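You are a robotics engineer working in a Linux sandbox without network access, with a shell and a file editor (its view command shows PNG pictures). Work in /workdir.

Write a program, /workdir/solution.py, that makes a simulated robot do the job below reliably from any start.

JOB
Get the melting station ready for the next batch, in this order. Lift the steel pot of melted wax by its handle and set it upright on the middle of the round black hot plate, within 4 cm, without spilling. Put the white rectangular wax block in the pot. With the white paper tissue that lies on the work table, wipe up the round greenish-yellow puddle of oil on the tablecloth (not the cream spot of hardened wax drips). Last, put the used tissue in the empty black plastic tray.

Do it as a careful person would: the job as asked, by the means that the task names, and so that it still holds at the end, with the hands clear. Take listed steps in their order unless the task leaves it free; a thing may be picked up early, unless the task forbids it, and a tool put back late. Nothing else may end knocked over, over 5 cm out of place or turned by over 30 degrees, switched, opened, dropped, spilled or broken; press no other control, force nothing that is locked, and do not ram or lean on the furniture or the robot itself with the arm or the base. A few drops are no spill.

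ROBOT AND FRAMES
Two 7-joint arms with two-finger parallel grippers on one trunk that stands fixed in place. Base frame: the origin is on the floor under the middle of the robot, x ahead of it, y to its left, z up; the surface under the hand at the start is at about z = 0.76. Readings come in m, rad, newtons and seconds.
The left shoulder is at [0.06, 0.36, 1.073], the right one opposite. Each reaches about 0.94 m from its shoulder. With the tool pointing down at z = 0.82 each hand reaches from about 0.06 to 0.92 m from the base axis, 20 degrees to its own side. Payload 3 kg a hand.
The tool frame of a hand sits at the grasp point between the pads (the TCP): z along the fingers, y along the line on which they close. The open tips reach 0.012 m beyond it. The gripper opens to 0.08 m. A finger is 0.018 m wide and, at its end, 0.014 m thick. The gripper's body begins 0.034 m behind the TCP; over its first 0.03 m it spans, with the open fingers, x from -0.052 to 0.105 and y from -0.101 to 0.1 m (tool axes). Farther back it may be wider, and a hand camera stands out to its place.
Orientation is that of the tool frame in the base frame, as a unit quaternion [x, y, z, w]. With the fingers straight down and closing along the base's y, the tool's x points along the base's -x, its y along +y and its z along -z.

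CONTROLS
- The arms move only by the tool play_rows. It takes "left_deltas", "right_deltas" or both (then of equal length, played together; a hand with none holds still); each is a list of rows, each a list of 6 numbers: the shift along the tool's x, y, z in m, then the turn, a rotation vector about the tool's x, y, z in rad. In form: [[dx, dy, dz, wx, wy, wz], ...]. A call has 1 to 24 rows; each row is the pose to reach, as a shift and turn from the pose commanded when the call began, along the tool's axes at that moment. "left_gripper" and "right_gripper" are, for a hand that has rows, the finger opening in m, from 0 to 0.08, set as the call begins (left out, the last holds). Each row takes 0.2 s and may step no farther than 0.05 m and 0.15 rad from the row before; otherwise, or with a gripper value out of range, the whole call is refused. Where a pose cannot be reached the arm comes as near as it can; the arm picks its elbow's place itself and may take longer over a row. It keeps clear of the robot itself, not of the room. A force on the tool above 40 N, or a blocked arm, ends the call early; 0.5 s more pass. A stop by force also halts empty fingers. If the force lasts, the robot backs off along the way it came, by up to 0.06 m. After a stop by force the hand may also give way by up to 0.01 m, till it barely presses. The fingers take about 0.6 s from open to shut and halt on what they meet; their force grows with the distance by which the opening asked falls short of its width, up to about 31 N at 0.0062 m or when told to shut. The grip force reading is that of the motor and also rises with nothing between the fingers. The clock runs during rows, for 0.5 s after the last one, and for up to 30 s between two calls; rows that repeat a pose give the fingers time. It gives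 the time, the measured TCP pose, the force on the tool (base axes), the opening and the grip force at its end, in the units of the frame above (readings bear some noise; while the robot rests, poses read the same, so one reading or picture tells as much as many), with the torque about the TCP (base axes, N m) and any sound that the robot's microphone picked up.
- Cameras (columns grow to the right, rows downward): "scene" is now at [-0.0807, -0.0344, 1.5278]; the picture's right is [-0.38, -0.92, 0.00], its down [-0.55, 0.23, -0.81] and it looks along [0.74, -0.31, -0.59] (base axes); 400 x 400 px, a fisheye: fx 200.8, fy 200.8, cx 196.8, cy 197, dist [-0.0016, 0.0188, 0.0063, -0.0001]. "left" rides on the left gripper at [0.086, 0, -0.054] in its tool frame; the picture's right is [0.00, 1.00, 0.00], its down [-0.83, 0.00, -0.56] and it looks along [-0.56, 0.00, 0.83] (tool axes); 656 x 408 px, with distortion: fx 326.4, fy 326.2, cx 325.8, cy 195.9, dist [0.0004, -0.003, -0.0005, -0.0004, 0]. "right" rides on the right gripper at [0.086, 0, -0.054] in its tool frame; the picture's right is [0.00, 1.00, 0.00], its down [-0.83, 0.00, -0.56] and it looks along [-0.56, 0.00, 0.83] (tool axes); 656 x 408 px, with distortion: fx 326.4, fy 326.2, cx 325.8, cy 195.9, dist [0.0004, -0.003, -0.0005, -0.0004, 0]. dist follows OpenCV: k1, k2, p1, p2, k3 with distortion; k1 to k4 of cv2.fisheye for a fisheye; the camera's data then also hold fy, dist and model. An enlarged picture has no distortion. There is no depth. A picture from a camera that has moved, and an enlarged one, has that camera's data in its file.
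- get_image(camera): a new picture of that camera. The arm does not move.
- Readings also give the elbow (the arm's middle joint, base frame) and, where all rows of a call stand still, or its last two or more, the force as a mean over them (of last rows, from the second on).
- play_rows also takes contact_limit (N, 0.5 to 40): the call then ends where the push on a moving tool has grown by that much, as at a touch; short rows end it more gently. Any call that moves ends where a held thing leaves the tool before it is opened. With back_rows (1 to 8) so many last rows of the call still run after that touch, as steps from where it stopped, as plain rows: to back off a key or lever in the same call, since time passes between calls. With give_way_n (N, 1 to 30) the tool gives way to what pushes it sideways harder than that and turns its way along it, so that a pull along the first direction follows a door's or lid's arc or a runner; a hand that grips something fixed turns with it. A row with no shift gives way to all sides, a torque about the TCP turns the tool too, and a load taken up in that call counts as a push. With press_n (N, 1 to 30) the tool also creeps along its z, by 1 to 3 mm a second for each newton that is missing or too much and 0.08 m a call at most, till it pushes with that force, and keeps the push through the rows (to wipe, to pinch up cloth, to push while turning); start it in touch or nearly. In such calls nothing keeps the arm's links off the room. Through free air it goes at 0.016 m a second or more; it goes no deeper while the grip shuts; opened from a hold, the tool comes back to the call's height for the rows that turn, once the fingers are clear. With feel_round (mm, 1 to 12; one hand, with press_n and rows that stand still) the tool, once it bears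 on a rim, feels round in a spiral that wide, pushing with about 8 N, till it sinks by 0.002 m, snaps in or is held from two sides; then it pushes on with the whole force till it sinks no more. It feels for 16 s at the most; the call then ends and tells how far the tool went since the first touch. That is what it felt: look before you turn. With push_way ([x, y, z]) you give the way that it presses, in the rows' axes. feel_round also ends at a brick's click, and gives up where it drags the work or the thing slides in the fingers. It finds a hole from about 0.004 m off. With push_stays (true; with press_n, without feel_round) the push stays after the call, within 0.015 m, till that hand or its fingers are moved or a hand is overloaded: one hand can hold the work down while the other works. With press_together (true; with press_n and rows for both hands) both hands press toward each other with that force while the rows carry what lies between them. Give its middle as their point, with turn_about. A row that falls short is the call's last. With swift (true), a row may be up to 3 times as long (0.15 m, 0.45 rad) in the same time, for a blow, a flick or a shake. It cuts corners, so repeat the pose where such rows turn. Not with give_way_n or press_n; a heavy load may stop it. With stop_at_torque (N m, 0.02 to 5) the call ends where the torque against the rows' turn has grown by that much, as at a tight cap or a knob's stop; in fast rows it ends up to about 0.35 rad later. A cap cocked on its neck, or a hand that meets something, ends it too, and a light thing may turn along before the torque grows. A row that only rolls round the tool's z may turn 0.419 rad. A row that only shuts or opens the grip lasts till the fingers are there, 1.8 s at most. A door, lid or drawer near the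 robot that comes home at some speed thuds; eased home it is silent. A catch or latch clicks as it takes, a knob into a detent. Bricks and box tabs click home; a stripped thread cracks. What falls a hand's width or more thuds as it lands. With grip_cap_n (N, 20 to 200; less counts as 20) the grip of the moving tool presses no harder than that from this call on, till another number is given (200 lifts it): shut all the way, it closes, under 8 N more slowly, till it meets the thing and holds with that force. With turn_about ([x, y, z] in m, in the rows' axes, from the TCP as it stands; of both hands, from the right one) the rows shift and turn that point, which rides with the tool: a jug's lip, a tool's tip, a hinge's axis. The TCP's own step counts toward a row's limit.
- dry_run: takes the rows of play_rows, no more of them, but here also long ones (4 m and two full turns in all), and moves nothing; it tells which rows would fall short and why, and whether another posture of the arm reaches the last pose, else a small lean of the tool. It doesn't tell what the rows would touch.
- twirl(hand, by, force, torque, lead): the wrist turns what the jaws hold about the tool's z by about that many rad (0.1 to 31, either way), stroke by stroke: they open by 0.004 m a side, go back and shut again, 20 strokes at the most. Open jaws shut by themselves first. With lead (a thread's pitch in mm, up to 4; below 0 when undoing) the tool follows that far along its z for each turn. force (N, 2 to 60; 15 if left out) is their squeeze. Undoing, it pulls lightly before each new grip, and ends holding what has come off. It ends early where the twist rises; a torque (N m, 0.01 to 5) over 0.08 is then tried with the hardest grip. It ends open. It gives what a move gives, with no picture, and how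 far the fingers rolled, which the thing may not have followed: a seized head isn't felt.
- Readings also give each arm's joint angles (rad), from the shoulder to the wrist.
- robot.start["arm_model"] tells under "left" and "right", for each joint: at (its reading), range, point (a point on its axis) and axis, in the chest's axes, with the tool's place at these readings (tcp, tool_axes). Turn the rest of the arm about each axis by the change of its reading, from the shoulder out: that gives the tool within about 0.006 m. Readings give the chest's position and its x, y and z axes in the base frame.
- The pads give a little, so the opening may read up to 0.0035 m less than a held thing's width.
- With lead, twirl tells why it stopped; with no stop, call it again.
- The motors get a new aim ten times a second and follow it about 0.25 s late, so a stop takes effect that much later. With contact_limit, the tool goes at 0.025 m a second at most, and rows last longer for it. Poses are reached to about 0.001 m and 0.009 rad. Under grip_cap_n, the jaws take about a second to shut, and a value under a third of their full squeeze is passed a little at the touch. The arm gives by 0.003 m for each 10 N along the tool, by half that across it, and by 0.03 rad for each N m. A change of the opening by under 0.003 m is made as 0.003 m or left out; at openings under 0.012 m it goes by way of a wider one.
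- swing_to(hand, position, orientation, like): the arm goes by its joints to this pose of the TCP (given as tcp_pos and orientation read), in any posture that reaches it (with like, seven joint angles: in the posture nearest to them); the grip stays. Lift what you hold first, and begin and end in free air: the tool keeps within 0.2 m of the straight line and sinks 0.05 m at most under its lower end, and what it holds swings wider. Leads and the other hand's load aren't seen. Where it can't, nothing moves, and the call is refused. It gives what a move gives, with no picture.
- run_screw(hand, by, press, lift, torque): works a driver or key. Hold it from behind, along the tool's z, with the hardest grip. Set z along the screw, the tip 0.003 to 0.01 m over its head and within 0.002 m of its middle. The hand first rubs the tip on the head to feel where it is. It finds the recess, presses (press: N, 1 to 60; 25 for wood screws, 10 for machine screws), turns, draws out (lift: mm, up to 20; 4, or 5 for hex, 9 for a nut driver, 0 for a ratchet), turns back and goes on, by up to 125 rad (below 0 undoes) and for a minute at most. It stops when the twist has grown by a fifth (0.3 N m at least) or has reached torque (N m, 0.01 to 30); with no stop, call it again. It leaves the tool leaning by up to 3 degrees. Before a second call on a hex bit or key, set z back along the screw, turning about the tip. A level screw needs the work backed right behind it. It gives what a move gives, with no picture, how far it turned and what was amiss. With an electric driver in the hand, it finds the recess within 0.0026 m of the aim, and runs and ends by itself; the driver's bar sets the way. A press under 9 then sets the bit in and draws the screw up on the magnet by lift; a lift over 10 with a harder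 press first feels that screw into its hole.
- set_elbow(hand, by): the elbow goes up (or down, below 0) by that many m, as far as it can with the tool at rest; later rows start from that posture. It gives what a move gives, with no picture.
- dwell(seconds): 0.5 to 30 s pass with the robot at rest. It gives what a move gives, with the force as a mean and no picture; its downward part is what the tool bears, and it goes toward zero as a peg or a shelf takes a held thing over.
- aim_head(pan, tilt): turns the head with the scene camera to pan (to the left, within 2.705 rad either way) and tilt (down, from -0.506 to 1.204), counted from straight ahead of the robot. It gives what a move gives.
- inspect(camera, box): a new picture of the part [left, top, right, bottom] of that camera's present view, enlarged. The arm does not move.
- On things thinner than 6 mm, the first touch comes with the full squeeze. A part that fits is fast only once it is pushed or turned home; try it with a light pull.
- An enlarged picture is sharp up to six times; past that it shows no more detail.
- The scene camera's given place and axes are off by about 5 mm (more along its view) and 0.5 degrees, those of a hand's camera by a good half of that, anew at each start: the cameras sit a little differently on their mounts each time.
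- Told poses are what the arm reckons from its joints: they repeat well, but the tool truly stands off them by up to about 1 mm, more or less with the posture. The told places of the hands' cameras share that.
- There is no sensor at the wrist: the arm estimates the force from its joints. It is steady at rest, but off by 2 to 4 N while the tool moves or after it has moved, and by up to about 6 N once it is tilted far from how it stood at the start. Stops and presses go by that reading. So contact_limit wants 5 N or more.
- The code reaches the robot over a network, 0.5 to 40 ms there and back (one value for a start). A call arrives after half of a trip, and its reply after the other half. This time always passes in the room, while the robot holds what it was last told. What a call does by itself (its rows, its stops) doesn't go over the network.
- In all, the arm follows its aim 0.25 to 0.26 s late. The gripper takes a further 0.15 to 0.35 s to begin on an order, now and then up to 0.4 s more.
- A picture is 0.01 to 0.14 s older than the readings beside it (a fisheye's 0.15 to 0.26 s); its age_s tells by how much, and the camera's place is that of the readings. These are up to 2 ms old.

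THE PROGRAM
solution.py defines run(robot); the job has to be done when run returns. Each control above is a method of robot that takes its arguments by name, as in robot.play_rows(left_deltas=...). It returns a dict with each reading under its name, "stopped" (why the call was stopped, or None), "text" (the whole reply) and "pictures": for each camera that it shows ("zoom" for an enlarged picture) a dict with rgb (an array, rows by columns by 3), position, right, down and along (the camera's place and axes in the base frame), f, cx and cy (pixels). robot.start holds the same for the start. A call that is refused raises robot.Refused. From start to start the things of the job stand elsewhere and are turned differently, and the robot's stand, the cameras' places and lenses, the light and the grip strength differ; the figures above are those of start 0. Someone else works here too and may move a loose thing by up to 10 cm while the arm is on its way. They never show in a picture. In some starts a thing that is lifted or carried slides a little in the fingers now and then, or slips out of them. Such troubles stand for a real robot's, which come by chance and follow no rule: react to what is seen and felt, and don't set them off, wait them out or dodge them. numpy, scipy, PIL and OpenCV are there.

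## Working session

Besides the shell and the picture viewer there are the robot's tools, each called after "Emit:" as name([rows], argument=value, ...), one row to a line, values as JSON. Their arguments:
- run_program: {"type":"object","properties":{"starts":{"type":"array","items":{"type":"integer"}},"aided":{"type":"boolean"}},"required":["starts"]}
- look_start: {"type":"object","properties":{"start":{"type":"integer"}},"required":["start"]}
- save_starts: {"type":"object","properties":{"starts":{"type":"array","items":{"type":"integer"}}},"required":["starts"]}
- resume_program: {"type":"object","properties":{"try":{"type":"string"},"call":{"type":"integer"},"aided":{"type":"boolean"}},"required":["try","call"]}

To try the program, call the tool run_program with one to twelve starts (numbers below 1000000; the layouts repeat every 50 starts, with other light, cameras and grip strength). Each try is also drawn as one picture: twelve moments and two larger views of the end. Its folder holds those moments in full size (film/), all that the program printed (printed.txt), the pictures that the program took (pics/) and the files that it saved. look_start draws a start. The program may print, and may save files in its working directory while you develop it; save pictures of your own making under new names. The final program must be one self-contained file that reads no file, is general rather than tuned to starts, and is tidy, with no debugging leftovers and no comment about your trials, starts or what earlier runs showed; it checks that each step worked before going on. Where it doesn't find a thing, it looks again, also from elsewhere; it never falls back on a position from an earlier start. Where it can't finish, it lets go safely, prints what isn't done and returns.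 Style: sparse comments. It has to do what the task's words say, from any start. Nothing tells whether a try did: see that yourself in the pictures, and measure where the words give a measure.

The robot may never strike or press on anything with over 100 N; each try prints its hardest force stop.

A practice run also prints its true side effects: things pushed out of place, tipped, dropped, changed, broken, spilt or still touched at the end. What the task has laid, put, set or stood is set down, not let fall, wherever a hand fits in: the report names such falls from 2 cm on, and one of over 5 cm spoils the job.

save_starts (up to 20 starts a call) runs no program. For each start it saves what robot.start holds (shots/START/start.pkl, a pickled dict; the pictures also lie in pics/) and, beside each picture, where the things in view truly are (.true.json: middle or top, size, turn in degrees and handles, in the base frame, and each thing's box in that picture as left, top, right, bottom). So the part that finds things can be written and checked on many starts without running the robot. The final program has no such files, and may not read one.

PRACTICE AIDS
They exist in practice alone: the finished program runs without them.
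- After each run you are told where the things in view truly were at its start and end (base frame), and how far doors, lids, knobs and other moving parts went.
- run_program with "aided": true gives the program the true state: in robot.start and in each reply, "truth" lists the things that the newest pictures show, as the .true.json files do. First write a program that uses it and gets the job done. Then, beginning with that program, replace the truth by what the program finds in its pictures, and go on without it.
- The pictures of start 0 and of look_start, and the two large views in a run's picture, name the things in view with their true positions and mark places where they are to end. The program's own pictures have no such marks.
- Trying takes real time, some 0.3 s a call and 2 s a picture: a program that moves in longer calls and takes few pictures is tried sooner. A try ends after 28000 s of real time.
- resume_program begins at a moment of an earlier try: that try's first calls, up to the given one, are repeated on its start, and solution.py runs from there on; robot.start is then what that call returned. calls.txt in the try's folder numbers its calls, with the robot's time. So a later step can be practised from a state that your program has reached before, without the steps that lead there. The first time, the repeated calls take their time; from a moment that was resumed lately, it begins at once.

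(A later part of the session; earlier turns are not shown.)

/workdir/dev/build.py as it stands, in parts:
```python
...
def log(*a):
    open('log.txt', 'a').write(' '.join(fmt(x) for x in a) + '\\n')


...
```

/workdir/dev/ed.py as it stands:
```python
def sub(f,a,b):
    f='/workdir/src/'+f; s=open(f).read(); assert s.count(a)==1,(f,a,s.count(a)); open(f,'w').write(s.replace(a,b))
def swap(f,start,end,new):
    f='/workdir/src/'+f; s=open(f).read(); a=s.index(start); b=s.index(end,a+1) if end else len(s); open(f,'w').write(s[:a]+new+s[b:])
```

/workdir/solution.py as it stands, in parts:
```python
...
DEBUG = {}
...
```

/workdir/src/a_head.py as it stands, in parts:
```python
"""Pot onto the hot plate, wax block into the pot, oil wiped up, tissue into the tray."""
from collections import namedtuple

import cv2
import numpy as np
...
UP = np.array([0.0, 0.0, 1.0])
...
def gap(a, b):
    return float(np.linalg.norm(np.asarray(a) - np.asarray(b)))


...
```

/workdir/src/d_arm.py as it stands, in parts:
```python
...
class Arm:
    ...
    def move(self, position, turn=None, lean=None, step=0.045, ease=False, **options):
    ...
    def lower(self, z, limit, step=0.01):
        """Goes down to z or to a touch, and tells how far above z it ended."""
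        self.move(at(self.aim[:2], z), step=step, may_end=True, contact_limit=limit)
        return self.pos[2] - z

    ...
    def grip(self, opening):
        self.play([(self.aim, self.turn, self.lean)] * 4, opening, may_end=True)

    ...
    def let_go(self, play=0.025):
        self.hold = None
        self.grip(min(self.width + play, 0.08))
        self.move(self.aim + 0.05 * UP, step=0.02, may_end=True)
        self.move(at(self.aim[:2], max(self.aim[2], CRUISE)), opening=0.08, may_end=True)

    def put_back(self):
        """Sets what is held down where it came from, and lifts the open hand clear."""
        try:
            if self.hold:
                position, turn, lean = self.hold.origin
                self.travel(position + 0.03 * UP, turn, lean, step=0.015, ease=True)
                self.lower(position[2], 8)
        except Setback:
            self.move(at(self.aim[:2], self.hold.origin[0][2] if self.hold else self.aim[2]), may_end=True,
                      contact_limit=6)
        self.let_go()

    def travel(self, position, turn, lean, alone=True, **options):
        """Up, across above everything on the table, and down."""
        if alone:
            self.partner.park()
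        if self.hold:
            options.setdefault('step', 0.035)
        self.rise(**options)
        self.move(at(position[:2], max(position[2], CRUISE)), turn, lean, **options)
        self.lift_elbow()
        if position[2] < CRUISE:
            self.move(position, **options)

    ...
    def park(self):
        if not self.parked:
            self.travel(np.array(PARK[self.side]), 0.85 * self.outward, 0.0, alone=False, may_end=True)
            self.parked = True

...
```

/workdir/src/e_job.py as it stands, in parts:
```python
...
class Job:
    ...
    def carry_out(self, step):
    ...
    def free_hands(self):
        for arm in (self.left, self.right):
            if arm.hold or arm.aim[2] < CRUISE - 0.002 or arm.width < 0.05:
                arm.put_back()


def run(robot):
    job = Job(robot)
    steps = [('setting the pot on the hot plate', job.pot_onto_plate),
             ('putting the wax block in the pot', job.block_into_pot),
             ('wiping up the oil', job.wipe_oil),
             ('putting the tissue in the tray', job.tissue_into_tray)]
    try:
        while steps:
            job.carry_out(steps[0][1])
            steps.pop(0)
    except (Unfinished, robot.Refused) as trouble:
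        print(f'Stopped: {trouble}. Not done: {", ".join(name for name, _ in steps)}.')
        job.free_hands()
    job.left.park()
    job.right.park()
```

```bash
cd /workdir; ls runs | tail -40; cat dev/build.py; cat dev/x2.py dev/x4.py; cat dev/lg.sh; cat dev/fin.py
```

```text
013_start58
013_start64
013_start75
014_start50
014_start51
014_start57
014_start62
014_start66
014_start69
014_start73
014_start76
014_start77
014_start79
015_start50
015_start71
016_start50
016_start71
017_start50
018_start62
018_start71
018_start74
019_start100
019_start101
019_start102
019_start103
019_start104
019_start105
019_start106
019_start107
019_start108
019_start109
020_start105
021_start104
021_start107
021_start111
022_start102
022_start105
022_start106
022_start108
022_start109
import sys,re
mode=sys.argv[1] if len(sys.argv)>1 else 'dev'
parts=[open(f'/workdir/src/{f}.py').read() for f in ('a_head','b_view','c_see','d_arm','e_job')]
if mode=='final':
    s=''.join(l for l in ''.join(parts).splitlines(True) if not re.match(r'\s*(log\(|DEBUG)',l))
    assert 'DEBUG' not in s and ' log(' not in s
else:
    parts.insert(1,'''DEBUG = {}
def fmt(x):
    if isinstance(x, dict): return '{' + ' '.join(f'{k}={fmt(v)}' for k, v in x.items() if k != 'F') + '}'
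    if isinstance(x, (list, tuple, np.ndarray)): return '(' + ' '.join(fmt(v) for v in x) + ')'
    return f'{x:.4f}'.rstrip('0') if isinstance(x, (float, np.floating)) else str(x)
def log(*a):
    open('log.txt', 'a').write(' '.join(fmt(x) for x in a) + '\\n')


''')
    s=''.join(parts)
    for extra in sys.argv[2:]: s+='\n\n'+open(extra).read()
compile(s,'s','exec'); open('/workdir/solution.py','w').write(s); print(len(s.splitlines()),'lines')
def run(robot):
    job = Job(robot)
    arm = job.right
    def rest():
        job.find(arm, THE_PUDDLE); job.oil_left(job.view)
        tray = job.find(arm, THE_TRAY)
        def hover(tissue):
            touch = at(tissue.xy, TABLE + TIPS)
            stances = arm.stances(touch, tissue.angle + np.pi / 2) or arm.stances(touch, tissue.angle)
            arm.travel(touch + 0.07 * UP, *stances[0], opening=0.036)
        t = job.approach(arm, THE_TISSUE, hover)
        arm.lower(TABLE + TIPS + 0.025, 8)
        arm.view()
        job.find(arm, THE_TISSUE)
        def hover(tray):
            low = at(tray.xy, 0.783)
            stances = arm.stances(low, tray.angle + np.pi / 2) or [(arm.outward, 0.3)]
            arm.travel(low + 0.14 * UP, *stances[0])
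        job.approach(arm, THE_TRAY, hover, tray)
        arm.lower(0.81, 8)
        job.find(arm, THE_TRAY)
    try:
        for s in (job.pot_onto_plate, job.block_into_pot, rest):
            job.carry_out(s)
    except (Unfinished, robot.Refused) as trouble:
        print('Stopped', trouble); job.free_hands()
    job.left.park(); job.right.park()
    log('END', DEBUG['t'])
import json
def run(robot):
    job = Job(robot)
    arm = job.right
    T = {}
    orig = robot.get_image
    def gi(**k):
        r = orig(**k)
        for t in r['truth']:
            if t['name'] == 'paper tissue':
                T['t'] = t
                open('wads.txt', 'a').write(json.dumps([np.round(r['pictures'][k['camera']]['position'], 4).tolist(), arm.hold is not None, arm.width, t]) + '\n')
        return r
    robot.get_image = gi
    def see(view, centre, reach, z):
        c = np.array(T['t']['corners'])[:, :2]; m = c.mean(0)
        d = max((c[0] + c[1] - c[2] - c[3]) / 2, (c[1] + c[2] - c[3] - c[0]) / 2, key=np.linalg.norm)
        log('wad', T['t']['centre'], np.linalg.norm(d), T['t']['top_z'], T['t']['lies_open'])
        return Spot(np.array(T['t']['centre'][:2]), float(np.arctan2(d[1], d[0]) % np.pi), 2.0, (max(0.05, np.linalg.norm(d)),))
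    wad = Thing('tissue', see, TABLE + 0.007)
    turn = 0.85 * arm.outward
    def drop(xy, z):
        arm.travel(at(xy, z), turn, 0.1)
        arm.hold = None; arm.grip(0.03); arm.rise(); arm.grip(0.08)
        arm.survey(np.array(LOOKOUTS['right'][0]))
        job.tissue = wad; job.last[wad] = Spot(np.array(xy))
        job.pinch_tissue()
    def main():
        p = job.find(arm, THE_PUDDLE).xy; job.oil = job.oil_left(job.view); job.find(arm, THE_TRAY)
        job.pinch_tissue()
        drop(p + [0.09, 0.03], 0.87)
        for k in range(5):
            job.wipe_over(job.oil, turn)
            job.oil = job.oil_left(arm.look(p, TABLE, 0.34, turn))
            if k == 0: drop(p + [-0.06, 0.04], 1.0)
            if k == 1: drop(p + [0.01, 0.0], 0.83)
            if len(job.oil) < 15: break
        job.tissue_into_tray()
    try:
        main()
    except (Setback, Unfinished, robot.Refused) as trouble:
        print('Stopped', trouble); job.free_hands()
    job.left.park(); job.right.park()
    log('END', DEBUG['t'])
for r in "$@"; do echo "== $r $(cat /workdir/runs/$r/printed.txt | cut -c1-200)"; grep -E 'None|SETBACK|ended|watch|in hand|pot lean|stayed|^lay|take|^oil|tray there|in pot|in tray' /workdir/runs/$r/log.txt | sed -E 's/\{.*(pale=[0-9]+|wad=[0-9]+)\}/\1/; s/\{.*\}//; s/\(\([^)]*\) [-0-9.]+ ([0-9.]+)\)/s=\1/; s/^(oil [0-9]+) .* ([0-9]+)$/\1 u\2/; s/^lay \(.*\) [-0-9.]+/lay/; s/ +ended (left|right) ([0-9.]+) \([^)]*\) \([^)]*\) (stopped in row [0-9]+ \([a-z ]*\): )?/end \2 /' | cut -c1-48 | tr '\n' ';'; echo; done
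from ev import *
# per run: puddle before, last look at the cloth, pot, tray
ims=[]
for r in sorted(glob.glob('/workdir/runs/'+sys.argv[1]+'*')):
    s=int(r.split('start')[1]); c=tru(s,'puddle')[0]; pl=tru(s,'plate')[0]
    pics=[(f,load(f)) for f in sorted(glob.glob(r+'/pics/*.png')) if '/000_' not in f]
    def aimed(p,xy,z,tol):
        uv=proj(p,[*xy,z]); return abs(uv[0]-326)<tol*2 and 40<uv[1]<200 and p['along'][2]<-0.8
    oil=[p for f,p in pics if 'right' in f and aimed(p,c,0.76,25) and 1.0<p['position'][2]<1.13]
    pot=[p for f,p in pics if 'left' in f and aimed(p,pl,0.89,25) and 1.1<p['position'][2]<1.17]
    last=pics[-1][1]; uv=last['position']; tr=hit(last,326,153,0.784)
    col=[ortho(oil[-1],c,(0.07,0.07),0.76,0.0007),ortho(pot[-1],pl,(0.07,0.07),0.86,0.0007),ortho(last,tr,(0.105,0.105),0.77,0.00105)]
    col=[cv2.resize(x,(180,180),interpolation=cv2.INTER_AREA) for x in col]
    col[0]=np.clip((col[0]-np.median(col[0]))*1.5+170,0,255).astype(np.uint8)
    ims.append(label(np.vstack(col),s))
sheet(ims,len(ims),'t.png')
```

```bash
cd /workdir; bash dev/lg.sh 020_start105 019_start105 019_start108 019_start109; cat runs/020_start105/printed.txt; ls runs/020_start105; head -50 runs/020_start105/log.txt | cut -c1-200
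```

```text
== 020_start105 

== 019_start105 Stopped something is in the way of the handle
watch s=0.9675;in hand 0.07 (0.104 -0.0018) ;take pot 0.0323 28.5;end 31. the held thing left the tool; the comman;SETBACK the pot slipped out;SETBACK something is in the way of the handle;SETBACK something is in the way of the handle;SETBACK something is in the way of the handle;SETBACK something is in the way of the handle;
== 019_start108 
watch s=0.9208;in hand 0.0699 (0.1059 0.0003) ;take pot 0.0318 28.7;end 30.8 the held thing left the tool; the comma;SETBACK the pot slipped out;watch s=0.849;in hand 0.0699 (0.1044 0.0028) ;take pot 0.0322 54.5;watch s=1.0606;in hand 0.0322 (0.1039 0.0022) ;wide left wax block None ;take wax block 0.0352 96.;lay 0.;end 99.6 the held thing left the tool; the comma;SETBACK the wax block slipped out;block in pot False pale=0;close left wax block None ;take wax block 0.0352 127.;lay 0.;block in pot True pale=1769;oil 2277 u0;wide right tray None ;
== 019_start109 
watch s=0.8755;in hand 0.0699 (0.1042 -0.0001) ;take pot 0.0322 29.4;watch s=0.9825;in hand 0.0322 (0.1053 0.0006) ;take wax block 0.0354 65.5;lay 0.;block in pot True pale=1715;close right oil puddle None ;close right oil puddle None ;close right oil puddle None ;close right oil puddle None ;wide right oil puddle None ;wide right oil puddle None ;wide left oil puddle None ;oil 3392 u0;
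calls.txt
film
film.png
log.txt
printed.txt
solution.py
start (0.4635 0.1482 0.8869) (-1.316 -0.487 1.775 2.808 -0.538 -0.429 -2.126) (0.0968 0.1818 1.3453) ()
p (0.4636 0.1468 0.8261) (-1.833 -0.506 2.44 2.779 0.017 -0.574 -2.578) (0.165 0.1732 1.3189) (left hand out of reach, approached as far as the arm can: row 7 (row 7: joint 6 at its end (1 is at the s
0.0086
p (0.464 0.1474 0.8962) (-1.414 -0.248 2.047 2.841 0.211 -0.368 -2.834) (0.115 0.2361 1.37) ()
elbow (0.464 0.1477 0.896) (-1.269 -0.578 1.649 2.758 -0.867 -0.463 -1.817) (0.086 0.1659 1.3339) ()
p (0.4641 0.147 0.827) (-1.77 -0.532 2.351 2.779 -0.086 -0.572 -2.478) (0.1591 0.165 1.3159) ()
0.0095
p (0.464 0.1473 0.8954) (-1.36 -0.284 1.95 2.845 0.045 -0.365 -2.69) (0.1101 0.229 1.368) ()
```

```bash
cd /workdir; for r in runs/022*; do grep -E '^take tissue|^stroke|^touch' $r/log.txt | awk '{ if ($1=="stroke") printf "%s ", $(NF-1); else printf "[%s] ", $0 }'; echo; done; cat dev/ed.py; sed -n 1,200p runs/022_start105/log.txt | cut -c1-170 | head -60
```

```text
[touch (0.6836 -0.0679 0.7745) (0.5 -1. 3.9)] [take tissue 0.0026 120.7] 0.0026 0.0026 0.0026 0.0026 0.0026 0.0026 
[touch (0.6832 -0.0668 0.7747) (0.3 0.4 2.8)] [take tissue 0.0027 129.1] 0.0027 0.0027 0.0027 0.0027 0.0027 0.0027 
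[touch (0.629 -0.066 0.7745) (-0.5 0. 2.1)] [take tissue 0.0018 133.4] 0.0018 0.0018 0.0018 0.0018 0.0018 0.0018 0.0018 0.0018 
[touch (0.6331 -0.1641 0.7747) (-0.9 0.5 1.7)] [take tissue 0.0026 120.5] 0.0026 0.0026 0.0026 0.0026 0.0026 0.0026 0.0026 
[touch (0.6798 -0.1145 0.7748) (-0.1 -0.6 1.7)] [take tissue 0.0022 119.1] 0.0022 0.0022 0.0022 0.0022 0.0022 0.0022 0.0022 0.0022 
def sub(f,a,b):
    f='/workdir/src/'+f; s=open(f).read(); assert s.count(a)==1,(f,a,s.count(a)); open(f,'w').write(s.replace(a,b))
def swap(f,start,end,new):
    f='/workdir/src/'+f; s=open(f).read(); a=s.index(start); b=s.index(end,a+1) if end else len(s); open(f,'w').write(s[:a]+new+s[b:])
wide left hot plate ((0.8254 0.2569) 0. 1.38) {t=9.9 disc=1.38}
close left hot plate ((0.8265 0.2599) 0. 1.4773) {disc=1.4773}
wide left pot ((0.5783 0.1397) -0.0087 1.3996) {t=13.9 wax=0.379 disc=1.3994 second=0.3453}
close left pot ((0.5765 0.1406) 0.0085 1.5046) {wax=0.8237 disc=2.6499 second=0.5792}
pot lean 0.62
hover pot ((0.5755 0.1399) 0.0048 2.4065) {wax=0.8171 disc=1.7542 second=0.6009}
watch ((0.8261 0.2484) 0. 1.0025)
in hand 0.07 (0.1039 -0.0021) {wax=0.7267 disc=1.2108}
take pot 0.0323 29.7
in hand 0.0323 (0.1043 -0.0018) {wax=0.7273 disc=1.1477}
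stayed 0.9392
  elbow left (0.2569 0.4241 1.3251)
close left pot on the hot plate ((0.8254 0.2566) 0. 2.4292) {wax=0.836 disc=2.4292}
wide left wax block None {t=53.9 w0.036=0.3256 w0.018=0.4832}
wide left wax block ((0.3706 -0.0421) 1.8146 1.5379) {t=60.3 w0.036=1.5379}
close left wax block ((0.3701 -0.0425) 1.8146 1.5249) {w0.036=1.5249}
hover wax block ((0.3755 -0.0447) 1.8011 1.3119) {w0.036=1.3119}
take wax block 0.0354 74.6
lay (0.8254 0.2566 0.866) -3.2416 0.
hover pot on the hot plate ((0.8294 0.2606) 0. 2.1756) {wax=0.8054 disc=2.1756}
laid (0.8252 0.2569 0.8665) 0.0352 (0.6 -0.7 1.4)
  elbow left (0.2569 0.424 1.325)
close left pot on the hot plate ((0.8256 0.2566) 0. 1.9374) {wax=0.6199 disc=1.9374}
block in pot True {wax=0.6199 disc=1.9374 pale=1709}
wide right oil puddle ((0.5036 -0.051) 0. 1.9595) {t=96.9 p=((19.57 2.2509 1.9595 -0.329 0.4906))}
close right oil puddle ((0.5033 -0.052) 0. 1.9301) {p=((19.84 2.247 1.9301 -0.2895 0.6726))}
oil 2149 ((2149 0.5033 -0.052 0.0944 0.0555)) 0
wide right tray None {t=102.5 w0.085=0.6679}
wide right tray ((0.4343 -0.3864) 1.2637 1.5675) {t=106.4 w0.085=1.5675}
close right tray ((0.4333 -0.3866) 1.2622 1.6033) {w0.085=1.6033}
wide right tissue ((0.6835 -0.066) 1.0847 1.5467) {t=112.4 w0.043=1.5467}
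close right tissue ((0.6826 -0.0668) 1.1 1.4164) {w0.043=1.4164}
hover tissue ((0.6827 -0.0688) 1.0865 1.1446) {w0.043=1.1446}
  ended right 125.7 (0.6832 -0.0668 0.7747) (0.6826 -0.0668 0.768) stopped in row 9 (right hand): the force on the tool changed by as much as was asked; the commanded pos
touch (0.6832 -0.0668 0.7747) (0.3 0.4 2.8)
take tissue 0.0027 129.1
stroke (0.5469 -0.0741) (0.4534 -0.0265) 0.0027 139.6
stroke (0.5473 -0.0553) (0.4619 -0.0118) 0.0027 145.1
stroke (0.5392 -0.0882) (0.4487 -0.042) 0.0027 151.
oil 1179 ((1179 0.4856 -0.0475 0.0675 0.0263)) 0
stroke (0.5468 -0.0744) (0.4434 -0.0217) 0.0027 162.
stroke (0.5466 -0.0566) (0.4545 -0.0096) 0.0027 168.1
stroke (0.5387 -0.0892) (0.4394 -0.0386) 0.0027 174.4
oil 0 () 0
hover tray ((0.4322 -0.3877) 1.2562 1.5624) {w0.085=1.5624}
tray there 4730 0.9987
tray (0.4226 -0.3826 0.7831)
  elbow right (-0.0268 -0.4648 1.3699)
close right tray ((0.4334 -0.3866) 1.2622 1.379) {w0.085=1.379}
tissue in tray True {w0.085=1.379 wad=864}
```

```bash
cd /workdir/dev; cat > /tmp/e1.py <<'EOF'
from ed import *
sub('a_head.py','from collections import namedtuple\n','from collections import namedtuple\nfrom contextlib import suppress\n')
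swap('d_arm.py','    def put_back(self):','    def travel(','''    def put_back(self):
        """Sets what is held down where it came from, or else where it is, and lifts the open hand clear."""
        if self.hold:
            position, turn, lean = self.hold.origin
            with suppress(Setback):
                self.travel(position + 0.03 * UP, turn, lean, step=0.015, ease=True)
            with suppress(Setback):
                if self.hold:
                    self.lower(position[2], 8)
        self.let_go()

''')
swap('e_job.py','    try:\n        while steps:',None,'''    try:
        while steps:
            job.carry_out(steps[0][1])
            steps.pop(0)
    except Exception as trouble:
        log(__import__('traceback').format_exc())
        print(f'Stopped: {trouble}. Not done: {", ".join(name for name, _ in steps)}.')
    with suppress(robot.Refused):
        job.free_hands()
        job.left.park()
        job.right.park()
''')
EOF
python /tmp/e1.py 2>&1 || PYTHONPATH=. python /tmp/e1.py
cat > x5.py <<'EOF'
import os, re
_play = Arm.play
FAULTS = []
def play(self, poses, opening=None, may_end=False, **o):
    for f in FAULTS:
        k = self.hold and self.hold.name == f[0] and f[1](self, poses)
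        if k:
            FAULTS.remove(f)
            _play(self, poses[:k], opening, may_end, **o)
            hold, self.hold = self.hold, None
            log('SETBACK-INJECT', hold.name, self.pos)
            self.grip(min(0.08, self.width + (0.012 if hold.name != 'tissue' else 0.02)))
            if self.pos[2] < 0.8: self.move(self.aim + 0.03 * UP)
            self.grip(0.0)
            self.hold = hold
            return _play(self, [(self.aim, self.turn, self.lean)], None, may_end)
    return _play(self, poses, opening, may_end, **o)
Arm.play = play
def pot_lift(a, p):
    return next((i + 1 for i, q in enumerate(p) if q[0][2] > 0.8175 + 0.06), 0)
def across(share, skip=0):
    n = [skip]
    def f(a, p):
        if gap(p[-1][0][:2], a.aim[:2]) > 0.1 and a.aim[2] > 0.9:
            n[0] -= 1
            return max(1, int(len(p) * share)) if n[0] < 0 else 0
    return f
def in_stroke(skip, share):
    n = [skip]
    def f(a, p):
        if len(p) > 6 and p[len(p) // 2][0][2] < 0.78 and gap(p[-1][0][:2], p[0][0][:2]) > 0.03:
            n[0] -= 1
            return int(len(p) * share) if n[0] < 0 else 0
    return f
def to_tray(share):
    def f(a, p):
        return p[-1][0][1] < -0.28 and gap(p[-1][0][:2], a.aim[:2]) > 0.1 and max(1, int(len(p) * share))
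    return f
def high(a, p):
    return p[-1][0][2] > 1.0 and len(p)
_run = run
def run(robot):
    m = re.search(r'start(\d+)', os.getcwd())
    k = int(m.group(1)) % 5 if m else int(robot.start['left_tcp_pos'][0] * 1e4) % 5
    log('SETBACK-PLAN', k, os.getcwd())
    FAULTS.extend([[('pot', pot_lift), ('tissue', in_stroke(1, 0.5))],
                   [('wax block', across(0.4)), ('tissue', across(0.5))],
                   [('wax block', across(0.7)), ('tissue', to_tray(0.5))],
                   [('pot', pot_lift), ('tissue', high)],
                   [('wax block', across(1.0)), ('tissue', to_tray(0.8))]][k])
    _run(robot)
    log('END', DEBUG['t'])
EOF
cd /workdir; python dev/build.py dev dev/x5.py; sed -n '/^def run/,/right.park/p' src/e_job.py
```

```text
Traceback (most recent call last):
  File "/tmp/e1.py", line 1, in <module>
    from ed import *
ModuleNotFoundError: No module named 'ed'
994 lines
def run(robot):
    job = Job(robot)
    steps = [('setting the pot on the hot plate', job.pot_onto_plate),
             ('putting the wax block in the pot', job.block_into_pot),
             ('wiping up the oil', job.wipe_oil),
             ('putting the tissue in the tray', job.tissue_into_tray)]
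    try:
        while steps:
            job.carry_out(steps[0][1])
            steps.pop(0)
    except Exception as trouble:
        log(__import__('traceback').format_exc())
        print(f'Stopped: {trouble}. Not done: {", ".join(name for name, _ in steps)}.')
    with suppress(robot.Refused):
        job.free_hands()
        job.left.park()
        job.right.park()
```

Emit:
run_program(starts=[120,121,122,123,124])

```text
start 120: the program ran to its end; ended at 424 s after 235 calls; force stops 3, the hardest at 40 N; side effects: none; picture: runs/023_start120/film.png
truly, at the start (base frame, m): melting pot middle [0.58, 0.14, 0.792], turned -90.0 degrees; hot plate top [0.88, 0.26, 0.832], turned -90.0 degrees; wax block middle [0.397, -0.16, 0.769], turned -47.0 degrees; paper tissue middle [0.731, -0.064, 0.767], its own corners [[0.735, -0.014, 0.766], [0.731, -0.014, 0.766], [0.731, -0.014, 0.767], [0.735, -0.015, 0.767]], 29% lying open; black plastic tray middle [0.574, -0.384, 0.772], turned 71.0 degrees; power strip switch middle [0.669, 0.412, 0.79], turned to 12.0 degrees (shut -12.0, open 12.0); hot plate plug middle [0.75, 0.413, 0.79], turned -90.0 degrees; hot plate cord middle [0.688, 0.357, 0.749]; power strip middle [0.713, 0.413, 0.774], turned -90.0 degrees; empty tealight tin middle [0.825, 0.456, 0.868], turned -93.0 degrees; empty tealight tin middle [0.813, 0.452, 0.847], turned -74.0 degrees; empty tealight tin middle [0.851, 0.445, 0.872], turned -80.0 degrees; empty tealight tin middle [0.803, 0.472, 0.84], turned -91.0 degrees; empty tealight tin middle [0.8, 0.496, 0.855], turned -90.0 degrees; heat dial middle [0.836, 0.199, 0.782], turned to 0.0 degrees (shut 0.0, open 180.0); plastic beaker middle [0.818, 0.095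, 0.816], turned -132.0 degrees
truly, at the end (base frame, m): melting pot middle [0.831, 0.248, 0.864], turned -78.0 degrees; hot plate top [0.88, 0.26, 0.832], turned -90.0 degrees; wax block middle [0.87, 0.259, 0.845], turned 174.0 degrees; paper tissue middle [0.584, -0.072, 0.761], its own corners [[0.591, -0.059, 0.76], [0.592, -0.08, 0.76], [0.587, -0.066, 0.762], [0.578, -0.082, 0.76]], 4% lying open; black plastic tray middle [0.574, -0.384, 0.772], turned 71.0 degrees; power strip middle [0.713, 0.413, 0.774], turned -90.0 degrees; hot plate cord middle [0.688, 0.357, 0.749]; hot plate plug middle [0.75, 0.413, 0.79], turned -90.0 degrees; empty tealight tin middle [0.825, 0.456, 0.868], turned -93.0 degrees; empty tealight tin middle [0.813, 0.452, 0.847], turned -74.0 degrees; empty tealight tin middle [0.803, 0.472, 0.84], turned -91.0 degrees; empty tealight tin middle [0.8, 0.496, 0.855], turned -90.0 degrees; empty tealight tin middle [0.799, 0.528, 0.87], turned -107.0 degrees; empty tealight tin middle [0.851, 0.445, 0.872], turned -80.0 degrees
truly, parts that move: power strip switch turns from -12 (shut) to 12 (open) degrees: 12 at the start, 12 to 12 on the way, 12 at the end; heat dial turns from 0 (shut) to 180 (open) degrees: 0 at the start, 0 to 0 on the way, 0 at the end
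Stopped: the right arm did not get there (stopped in row 3 (right hand): the force on the tool passed its limit at 40 N (the readings are from after the stop); the commanded pose is now the measured one). Not done: wiping up the oil, putting the tissue in the tray.

start 121: the program ran to its end; ended at 429 s after 268 calls; force stops 1, the hardest at 40 N; side effects: none; picture: runs/023_start121/film.png
truly, at the start (base frame, m): melting pot middle [0.58, 0.04, 0.792], turned -90.0 degrees; hot plate top [0.88, 0.16, 0.832], turned -90.0 degrees; wax block middle [0.423, -0.072, 0.769], turned -136.0 degrees; paper tissue middle [0.731, -0.164, 0.767], its own corners [[0.735, -0.114, 0.766], [0.731, -0.114, 0.766], [0.731, -0.114, 0.767], [0.735, -0.115, 0.767]], 29% lying open; black plastic tray middle [0.452, -0.446, 0.772], turned -132.0 degrees; power strip switch middle [0.669, 0.312, 0.79], turned to 12.0 degrees (shut -12.0, open 12.0); hot plate cord middle [0.688, 0.257, 0.749]; power strip middle [0.713, 0.313, 0.774], turned -90.0 degrees; hot plate plug middle [0.75, 0.313, 0.79], turned -90.0 degrees; plastic beaker middle [0.818, -0.005, 0.816], turned -132.0 degrees; heat dial middle [0.836, 0.099, 0.782], turned to 0.0 degrees (shut 0.0, open 180.0); empty tealight tin middle [0.8, 0.396, 0.855], turned -90.0 degrees; wood slice coaster middle [0.814, -0.001, 0.765], turned -50.0 degrees; hot plate middle [0.88, 0.16, 0.796], turned -90.0 degrees; empty tealight tin middle [0.799, 0.428, 0.87], turned -107.0 degrees; empty tealight tin middle [0.836, 0.402, 0.86], turned 172.0 degrees
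truly, at the end (base frame, m): melting pot middle [0.833, 0.145, 0.864], turned -76.0 degrees; hot plate top [0.88, 0.16, 0.832], turned -90.0 degrees; wax block middle [0.87, 0.154, 0.845], turned -5.0 degrees; paper tissue middle [0.454, -0.451, 0.767], its own corners [[0.46, -0.454, 0.764], [0.459, -0.456, 0.764], [0.456, -0.453, 0.765], [0.456, -0.458, 0.765]], 5% lying open; black plastic tray middle [0.452, -0.446, 0.772], turned -132.0 degrees; empty tealight tin middle [0.799, 0.428, 0.87], turned -107.0 degrees; power strip middle [0.713, 0.313, 0.774], turned -90.0 degrees; hot plate plug middle [0.75, 0.313, 0.79], turned -90.0 degrees; empty tealight tin middle [0.8, 0.396, 0.855], turned -90.0 degrees; empty tealight tin middle [0.825, 0.356, 0.868], turned -93.0 degrees; empty tealight tin middle [0.803, 0.372, 0.84], turned -91.0 degrees; empty tealight tin middle [0.813, 0.352, 0.847], turned -74.0 degrees; hot plate cord middle [0.688, 0.257, 0.749]; empty tealight tin middle [0.805, 0.418, 0.84], turned -80.0 degrees; empty tealight tin middle [0.818, 0.433, 0.857], turned -103.0 degrees; empty tealight tin middle [0.851, 0.345, 0.872], turned -80.0 degrees
truly, parts that move: power strip switch turns from -12 (shut) to 12 (open) degrees: 12 at the start, 12 to 12 on the way, 12 at the end; heat dial turns from 0 (shut) to 180 (open) degrees: 0 at the start, 0 to 0 on the way, 0 at the end

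start 122: the program ran to its end; ended at 178 s after 100 calls; force stops 0; side effects: wax block was dropped, not set down; wax block was let fall 16 cm into its place; picture: runs/023_start122/film.png
truly, at the start (base frame, m): melting pot middle [0.53, 0.09, 0.792], turned -90.0 degrees; hot plate top [0.83, 0.21, 0.832], turned -90.0 degrees; wax block middle [0.431, -0.194, 0.769], turned -13.0 degrees; paper tissue middle [0.681, -0.114, 0.767], its own corners [[0.685, -0.064, 0.766], [0.681, -0.064, 0.766], [0.681, -0.064, 0.767], [0.685, -0.065, 0.767]], 29% lying open; black plastic tray middle [0.485, -0.473, 0.772], turned -30.0 degrees; power strip switch middle [0.619, 0.362, 0.79], turned to 12.0 degrees (shut -12.0, open 12.0); hot plate cord middle [0.638, 0.307, 0.749]; fringed coaster middle [0.718, -0.334, 0.762], turned -90.0 degrees; hot plate plug middle [0.7, 0.363, 0.79], turned -90.0 degrees; plastic beaker middle [0.768, 0.045, 0.816], turned -132.0 degrees; power strip middle [0.663, 0.363, 0.774], turned -90.0 degrees; heat dial middle [0.786, 0.149, 0.782], turned to 0.0 degrees (shut 0.0, open 180.0); empty tealight tin middle [0.763, 0.402, 0.847], turned -74.0 degrees; empty tealight tin middle [0.775, 0.406, 0.868], turned -93.0 degrees; wood slice coaster middle [0.764, 0.049, 0.765], turned -50.0 degrees; glass votive candle middle [0.839, -0.33, 0.786], turned -84.0 degrees
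truly, at the end (base frame, m): melting pot middle [0.784, 0.202, 0.864], turned -78.0 degrees; wax block middle [0.691, 0.065, 0.769], turned -8.0 degrees; paper tissue middle [0.681, -0.114, 0.767], its own corners [[0.685, -0.064, 0.766], [0.681, -0.064, 0.766], [0.681, -0.064, 0.767], [0.685, -0.065, 0.767]], 29% lying open; black plastic tray middle [0.485, -0.473, 0.772], turned -30.0 degrees; power strip middle [0.663, 0.363, 0.774], turned -90.0 degrees; hot plate cord middle [0.638, 0.307, 0.749]; small colander basket middle [0.806, 0.441, 0.84], turned -90.0 degrees
truly, parts that move: power strip switch turns from -12 (shut) to 12 (open) degrees: 12 at the start, 12 to 12 on the way, 12 at the end; heat dial turns from 0 (shut) to 180 (open) degrees: 0 at the start, 0 to 0 on the way, 0 at the end
Stopped: something is in the way of the wax block. Not done: putting the wax block in the pot, wiping up the oil, putting the tissue in the tray.

start 123: the program ran to its end; ended at 278 s after 159 calls; force stops 0; side effects: none; picture: runs/023_start123/film.png
truly, at the start (base frame, m): melting pot middle [0.495, 0.129, 0.792], turned -88.0 degrees; hot plate top [0.83, 0.21, 0.832], turned -90.0 degrees; wax block middle [0.398, -0.153, 0.769], turned 49.0 degrees; paper tissue middle [0.681, -0.114, 0.767], its own corners [[0.685, -0.064, 0.766], [0.681, -0.064, 0.766], [0.681, -0.064, 0.767], [0.685, -0.065, 0.767]], 29% lying open; black plastic tray middle [0.464, -0.429, 0.772], turned 104.0 degrees; power strip switch middle [0.619, 0.362, 0.79], turned to 12.0 degrees (shut -12.0, open 12.0); plastic beaker middle [0.768, 0.045, 0.816], turned -132.0 degrees; hot plate plug middle [0.7, 0.363, 0.79], turned -90.0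 degrees; empty tealight tin middle [0.775, 0.406, 0.868], turned -93.0 degrees; empty tealight tin middle [0.801, 0.395, 0.872], turned -80.0 degrees; empty tealight tin middle [0.763, 0.402, 0.847], turned -74.0 degrees; heat dial middle [0.786, 0.149, 0.782], turned to 0.0 degrees (shut 0.0, open 180.0); hot plate cord middle [0.638, 0.307, 0.749]; power strip middle [0.663, 0.363, 0.774], turned -90.0 degrees; hot plate middle [0.83, 0.21, 0.796], turned -90.0 degrees; empty tealight tin middle [0.753, 0.422, 0.84], turned -91.0 degrees
truly, at the end (base frame, m): melting pot middle [0.783, 0.202, 0.864], turned -79.0 degrees; hot plate top [0.83, 0.21, 0.832], turned -90.0 degrees; wax block middle [0.834, 0.206, 0.845], turned -6.0 degrees; paper tissue middle [0.464, -0.43, 0.766], its own corners [[0.465, -0.425, 0.764], [0.469, -0.429, 0.765], [0.463, -0.432, 0.765], [0.473, -0.423, 0.768]], 3% lying open; black plastic tray middle [0.464, -0.429, 0.772], turned 104.0 degrees; power strip switch middle [0.619, 0.362, 0.79], turned to 12.0 degrees (shut -12.0, open 12.0); hot plate plug middle [0.7, 0.363, 0.79], turned -90.0 degrees; empty tealight tin middle [0.775, 0.406, 0.868], turned -93.0 degrees; power strip middle [0.663, 0.363, 0.774], turned -90.0 degrees; empty tealight tin middle [0.749, 0.478, 0.87], turned -107.0 degrees; empty tealight tin middle [0.763, 0.402, 0.847], turned -74.0 degrees; empty tealight tin middle [0.75, 0.446, 0.855], turned -90.0 degrees; empty tealight tin middle [0.753, 0.422, 0.84], turned -91.0 degrees; empty tealight tin middle [0.801, 0.395, 0.872], turned -80.0 degrees; hot plate cord middle [0.638, 0.307, 0.749]; empty tealight tin middle [0.755, 0.468, 0.84], turned -80.0 degrees
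truly, parts that move: power strip switch turns from -12 (shut) to 12 (open) degrees: 12 at the start, 12 to 12 on the way, 12 at the end; heat dial turns from 0 (shut) to 180 (open) degrees: 0 at the start, 0 to 0 on the way, 0 at the end

start 124: the program ran to its end; ended at 207 s after 132 calls; force stops 0; side effects: wax block was dropped, not set down; wax block was let fall 9 cm into its place; picture: runs/023_start124/film.png
truly, at the start (base frame, m): melting pot middle [0.579, 0.15, 0.792], turned -91.0 degrees; hot plate top [0.88, 0.26, 0.832], turned -90.0 degrees; wax block middle [0.654, 0.028, 0.769], turned 83.0 degrees; paper tissue middle [0.731, -0.064, 0.767], its own corners [[0.735, -0.014, 0.766], [0.731, -0.014, 0.766], [0.731, -0.014, 0.767], [0.735, -0.015, 0.767]], 29% lying open; black plastic tray middle [0.564, -0.306, 0.772], turned 34.0 degrees; power strip switch middle [0.669, 0.412, 0.79], turned to 12.0 degrees (shut -12.0, open 12.0); empty tealight tin middle [0.825, 0.456, 0.868], turned -93.0 degrees; empty tealight tin middle [0.851, 0.445, 0.872], turned -80.0 degrees; empty tealight tin middle [0.813, 0.452, 0.847], turned -74.0 degrees; hot plate plug middle [0.75, 0.413, 0.79], turned -90.0 degrees; fringed coaster middle [0.768, -0.284, 0.762], turned -90.0 degrees; empty tealight tin middle [0.803, 0.472, 0.84], turned -91.0 degrees; empty tealight tin middle [0.8, 0.496, 0.855], turned -90.0 degrees; power strip middle [0.713, 0.413, 0.774], turned -90.0 degrees; empty tealight tin middle [0.799, 0.528, 0.87], turned -107.0 degrees; wicked tealight tin middle [0.817, -0.131, 0.77], turned 4.0 degrees
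truly, at the end (base frame, m): melting pot middle [0.834, 0.252, 0.864], turned -78.0 degrees; hot plate top [0.88, 0.26, 0.832], turned -90.0 degrees; wax block middle [0.871, 0.258, 0.845], turned -6.0 degrees; paper tissue middle [0.546, -0.235, 0.762], its own corners [[0.56, -0.239, 0.761], [0.556, -0.245, 0.76], [0.553, -0.22, 0.76], [0.56, -0.218, 0.76]], 9% lying open; black plastic tray middle [0.564, -0.306, 0.772], turned 34.0 degrees; power strip switch middle [0.669, 0.412, 0.79], turned to 12.0 degrees (shut -12.0, open 12.0); power strip middle [0.713, 0.413, 0.774], turned -90.0 degrees; hot plate cord middle [0.688, 0.357, 0.749]; hot plate plug middle [0.75, 0.413, 0.79], turned -90.0 degrees; empty tealight tin middle [0.825, 0.456, 0.868], turned -93.0 degrees; empty tealight tin middle [0.813, 0.452, 0.847], turned -74.0 degrees; empty tealight tin middle [0.803, 0.472, 0.84], turned -91.0 degrees; empty tealight tin middle [0.8, 0.496, 0.855], turned -90.0 degrees; empty tealight tin middle [0.799, 0.528, 0.87], turned -107.0 degrees; empty tealight tin middle [0.851, 0.445, 0.872], turned -80.0 degrees
truly, parts that move: power strip switch turns from -12 (shut) to 12 (open) degrees: 12 at the start, 12 to 12 on the way, 12 at the end; heat dial turns from 0 (shut) to 180 (open) degrees: 0 at the start, 0 to 0 on the way, 0 at the end
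Stopped: the tissue was not found. Not done: putting the tissue in the tray.
```

```bash
cd /workdir; for s in 120 121; do echo == $s; sed -n '/PLAN/p;/take tissue/,$p' runs/023_start$s/log.txt | grep -v '^stroke\|elbow\|^touch' | cut -c1-190 | head -75; done
```

```text
== 120
SETBACK-PLAN 0 /workdir/runs/023_start120
take tissue 0.0022 156.7
  ended right 165.3 (0.5418 -0.0456 0.774) (0.5053 -0.0257 0.8038) stopped in row 15 (right hand): the force on the tool passed its limit at 40 N (the readings are from after the stop); the 
SETBACK the right arm did not get there (stopped in row 15 (right hand): the force on the tool passed its limit at 40 N (the readings are from after the stop); the commanded pose is now the 
close right tray ((0.5789 -0.3853) 1.2367 1.7458) {w0.085=1.7458}
close right tissue ((0.7504 -0.0566) -3.1245 2.0687) {w0.043=0.6197 size=(0.0656 0.0412)}
hover tissue ((0.7249 -0.0467) 1.1951 1.4012) {w0.043=0.5183 size=(0.0758 0.0195)}
close right tissue ((0.7467 -0.0569) -2.9993 2.0959) {w0.043=0.5718 size=(0.0621 0.0418)}
  ended right 209.5 (0.7473 -0.057 0.7756) (0.7467 -0.0569 0.768) stopped in row 9 (right hand): the force on the tool changed by as much as was asked; the commanded pose now lies on the row
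take tissue 0.0007 216.9
SETBACK the fingers missed the tissue
close right tray ((0.5787 -0.3855) 1.2337 1.7499) {w0.085=1.7499}
close right tissue ((0.7532 -0.0613) -2.8425 1.5503) {w0.043=0.532 size=(0.0623 0.0426)}
hover tissue ((0.7421 -0.0337) 2.3201 2.1497) {w0.043=0.4844 size=(0.0324 0.013)}
close right tissue ((0.7535 -0.0601) -3.0257 1.5808) {w0.043=0.5576 size=(0.059 0.0461)}
  ended right 247.2 (0.7538 -0.0607 0.7747) (0.7535 -0.0601 0.768) stopped in row 9 (right hand): the force on the tool changed by as much as was asked; the commanded pose now lies on the ro
take tissue 0.0017 249.6
SETBACK-INJECT tissue (0.5586 -0.0526 0.7743)
SETBACK the tissue slipped out
close right tray ((0.5787 -0.3855) 1.2337 1.7482) {w0.085=1.7482}
close right tissue ((0.6169 -0.0702) 1.0317 1.1222) {w0.043=0.4707 size=(0.0249 0.0169)}
close right tissue ((0.5933 -0.0668) 2.6857 2.1976) {w0.043=0.5965 size=(0.0608 0.041)}
hover tissue ((0.5832 -0.0692) -2.8113 1.8907) {w0.043=0.4319 size=(0.0669 0.0552)}
  ended right 287.2 (0.5938 -0.0664 0.7744) (0.5933 -0.0668 0.768) stopped in row 9 (right hand): the force on the tool changed by as much as was asked; the commanded pose now lies on the ro
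take tissue 0.0019 294.
  ended right 313.4 (0.5362 -0.0345 0.7995) (0.5921 -0.0885 0.7934) stopped in row 3 (right hand): the force on the tool passed its limit at 40 N (the readings are from after the stop); the 
SETBACK the right arm did not get there (stopped in row 3 (right hand): the force on the tool passed its limit at 40 N (the readings are from after the stop); the commanded pose is now the m
  ended right 335.5 (0.5952 -0.065 0.7746) (0.5938 -0.0664 0.7724) stopped in row 4 (right hand): the force on the tool changed by as much as was asked; the commanded pose now lies on the ro
close right tray ((0.5789 -0.3856) 1.2367 1.7475) {w0.085=1.7475}
close right tissue ((0.5895 -0.0717) 2.2204 0.876) {w0.043=0.471 size=(0.035 0.0208)}
close right tissue ((0.5913 -0.0705) 2.292 1.2936) {w0.043=0.4365 size=(0.0313 0.0168)}
close right tissue ((0.5892 -0.0701) 2.2183 0.8189) {w0.043=0.4369 size=(0.0347 0.0206)}
close right tissue None {w0.043=0.4534 size=0}
close right tissue ((0.5904 -0.0721) 2.3422 1.5974) {w0.043=0.5411 size=(0.0286 0.0173)}
close right tissue ((0.5895 -0.0713) 2.2997 0.9473) {w0.043=0.4623 size=(0.0347 0.0204)}
close right tissue ((0.5907 -0.0727) 2.3262 0.8095) {w0.043=0.4829 size=(0.0321 0.022)}
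close right tissue ((0.5888 -0.0705) 2.2327 0.8682) {w0.043=0.4853 size=(0.0343 0.0208)}
close right tissue None {w0.043=0.4032 size=0}
close right tissue None {w0.043=0.443 size=0}
close right tissue None {w0.043=0.4449 size=0}
close right tissue None {w0.043=0.472 size=0}
close right tissue None {w0.043=0.5435 size=0}
close right tissue ((0.5894 -0.0725) 2.2956 0.8186) {w0.043=0.4836 size=(0.0249 0.0182)}
close right tissue ((0.5902 -0.0717) 2.2493 1.036) {w0.043=0.4799 size=(0.0332 0.0211)}
hover tissue ((0.5779 -0.0743) 2.6799 1.1843) {w0.043=0.6049 size=(0.0301 0.0161)}
close right tissue ((0.5898 -0.0712) 2.2062 1.0286) {w0.043=0.4581 size=(0.0349 0.02)}
  ended right 398.3 (0.5898 -0.0705 0.7746) (0.5898 -0.0712 0.768) stopped in row 9 (right hand): the force on the tool changed by as much as was asked; the commanded pose now lies on the ro
take tissue 0.0024 405.1
  ended right 406.1 (0.5883 -0.0715 0.7879) (0.5898 -0.0705 0.8326) stopped in row 3 (right hand): the force on the tool passed its limit at 40 N (the readings are from after the stop); the 
SETBACK the right arm did not get there (stopped in row 3 (right hand): the force on the tool passed its limit at 40 N (the readings are from after the stop); the commanded pose is now the m
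  ended right 416.8 (0.5902 -0.071 0.7746) (0.5898 -0.0705 0.7726) stopped in row 4 (right hand): the force on the tool changed by as much as was asked; the commanded pose now lies on the ro
Traceback (most recent call last):
  File "solution.py", line 932, in run
    job.carry_out(steps[0][1])
    ~~~~~~~~~~~~~^^^^^^^^^^^^^
  File "solution.py", line 916, in carry_out
    raise Unfinished(reason)
<run_path>.Unfinished: the right arm did not get there (stopped in row 3 (right hand): the force on the tool passed its limit at 40 N (the readings are from after the stop); the commanded po

END 424.
== 121
SETBACK-PLAN 1 /workdir/runs/023_start121
take tissue 0.0019 165.5
SETBACK-INJECT tissue (0.6607 -0.1723 0.9493)
SETBACK the tissue slipped out
close right tray ((0.4509 -0.4495) 0.8352 1.5326) {w0.085=1.5326}
close right tissue ((0.6452 -0.1269) 2.6678 0.8225) {w0.043=0.8225}
close right tissue ((0.6583 -0.162) 1.3406 2.0806) {w0.043=0.7373 size=(0.0907 0.0513)}
close right tissue ((0.6574 -0.1637) 1.3862 2.6695) {w0.043=0.7685 size=(0.0911 0.0491)}
hover tissue None {w0.043=0.5262 size=0}
close right tissue ((0.6589 -0.16) 1.1872 0.7894) {w0.043=0.7894}
close right tissue ((0.6576 -0.1647) 1.3928 1.717) {w0.043=0.741 size=(0.0919 0.0503)}
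close right tissue ((0.659 -0.16) 1.187 0.7815) {w0.043=0.7815}
close right tissue ((0.6567 -0.1627) 1.3991 1.7942) {w0.043=0.7438 size=(0.0875 0.0497)}
close right tissue ((0.6577 -0.1625) 1.3467 2.7421) {w0.043=0.7765 size=(0.0907 0.0499)}
  ended right 207.3 (0.6574 -0.1626 0.7745) (0.6577 -0.1625 0.768) stopped in row 9 (right hand): the force on the tool changed by as much as was asked; the commanded pose now lies on the ro
take tissue 0.0022 209.8
  ended right 223.6 (0.5606 -0.1417 0.7747) (0.5078 -0.113 0.8035) stopped in row 10 (right hand): the force on the tool passed its limit at 40 N (the readings are from after the stop); the 
SETBACK the right arm did not get there (stopped in row 10 (right hand): the force on the tool passed its limit at 40 N (the readings are from after the stop); the commanded pose is now the 
  ended right 236.5 (0.6573 -0.1619 0.7744) (0.6574 -0.1626 0.7725) stopped in row 4 (right hand): the force on the tool changed by as much as was asked; the commanded pose now lies on the r
close right tray ((0.4513 -0.4496) 0.8382 1.5373) {w0.085=1.5373}
close right tissue ((0.6872 -0.163) 1.9037 1.0005) {w0.043=0.4813 size=(0.0211 0.0102)}
hover tissue ((0.7231 -0.173) 0.9217 1.4956) {w0.043=0.2748 size=(0.0532 0.0252)}
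close right tissue ((0.6685 -0.1687) 2.5396 1.2378) {w0.043=0.5335 size=(0.059 0.0421)}
hover tissue ((0.6197 -0.1569) 1.6301 0.9778) {w0.043=0.4034 size=(0.0388 0.0276)}
close right tissue ((0.6796 -0.1737) 1.2524 0.9656) {w0.043=0.4814 size=(0.0551 0.024)}
close right tissue ((0.6689 -0.1617) 2.9762 1.4973) {w0.043=0.397 size=(0.0514 0.0152)}
close right tissue ((0.6871 -0.1631) 1.8928 0.9696) {w0.043=0.4607 size=(0.0198 0.0108)}
close right tissue ((0.6833 -0.1716) 1.1914 0.8157) {w0.043=0.5916 size=(0.0488 0.0163)}
close right tissue ((0.6693 -0.1595) 3.0094 1.0564) {w0.043=0.4916 size=(0.0586 0.0155)}
hover tissue ((0.6672 -0.142) 1.9375 1.7956) {w0.043=0.4828 size=(0.0729 0.043)}
close right tissue ((0.68 -0.1751) 1.3258 1.1058) {w0.043=0.4953 size=(0.0549 0.0238)}
hover tissue None {w0.043=0.3527 size=0}
close right tissue ((0.6705 -0.1596) 2.9645 1.0272) {w0.043=0.4764 size=(0.0616 0.0165)}
SETBACK the tissue does not stay in place
close right tray ((0.4513 -0.4491) 0.8382 1.5953) {w0.085=1.5953}
close right tissue None {w0.043=0.5003 size=0}
close right tissue ((0.6719 -0.1686) 2.5185 1.1853) {w0.043=0.489 size=(0.055 0.0355)}
close right tissue ((0.6875 -0.1633) 1.8306 0.8528) {w0.043=0.487 size=(0.0193 0.0089)}
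close right tissue None {w0.043=0.4697 size=0}
close right tissue None {w0.043=0.509 size=0}
close right tissue ((0.6737 -0.1934) 3.0718 1.0422) {w0.043=0.5047 size=(0.0204 0.0105)}
hover tissue None {w0.043=0.424 size=0}
close right tissue ((0.674 -0.194) -3.0493 0.9215) {w0.043=0.749 size=(0.0216 0.0088)}
close right tissue ((0.6784 -0.1622) 2.9517 1.0667) {w0.043=0.4645 size=(0.04 0.0168)}
close right tissue ((0.6803 -0.1722) 1.33 1.1723) {w0.043=0.4836 size=(0.053 0.0239)}
hover tissue None {w0.043=0.3598 size=0}
close right tissue ((0.6844 -0.1608) 2.3391 1.008) {w0.043=0.4784 size=(0.0295 0.0119)}
hover tissue None {w0.043=0.4168 size=0}
close right tissue ((0.6846 -0.1604) 2.2978 0.9777) {w0.043=0.5302 size=(0.0266 0.0106)}
close right tissue ((0.6723 -0.1611) 2.9901 1.0755) {w0.043=0.4512 size=(0.0537 0.0152)}
close right tissue ((0.6834 -0.1605) 2.3747 1.0028) {w0.043=0.5402 size=(0.0287 0.0116)}
  ended right 350.1 (0.6836 -0.1609 0.7745) (0.6834 -0.1605 0.768) stopped in row 9 (right hand): the force on the tool changed by as much as was asked; the commanded pose now lies on the ro
take tissue 0.0026 356.9
oil 485 ((363 0.537 -0.1248 0.0658 0.0229) (122 0.5299 -0.1744 0.0406 0.0394)) 0
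oil 0 () 0
hover tray ((0.4494 -0.4476) 0.8382 1.7156) {w0.085=1.7156}
tray there 4688 1.
tray (0.442 -0.4411 0.7819)
close right tray ((0.4515 -0.4491) 0.8352 1.5487) {w0.085=1.5487}
tissue in tray True {w0.085=1.5487 wad=285}
END 428.9
```

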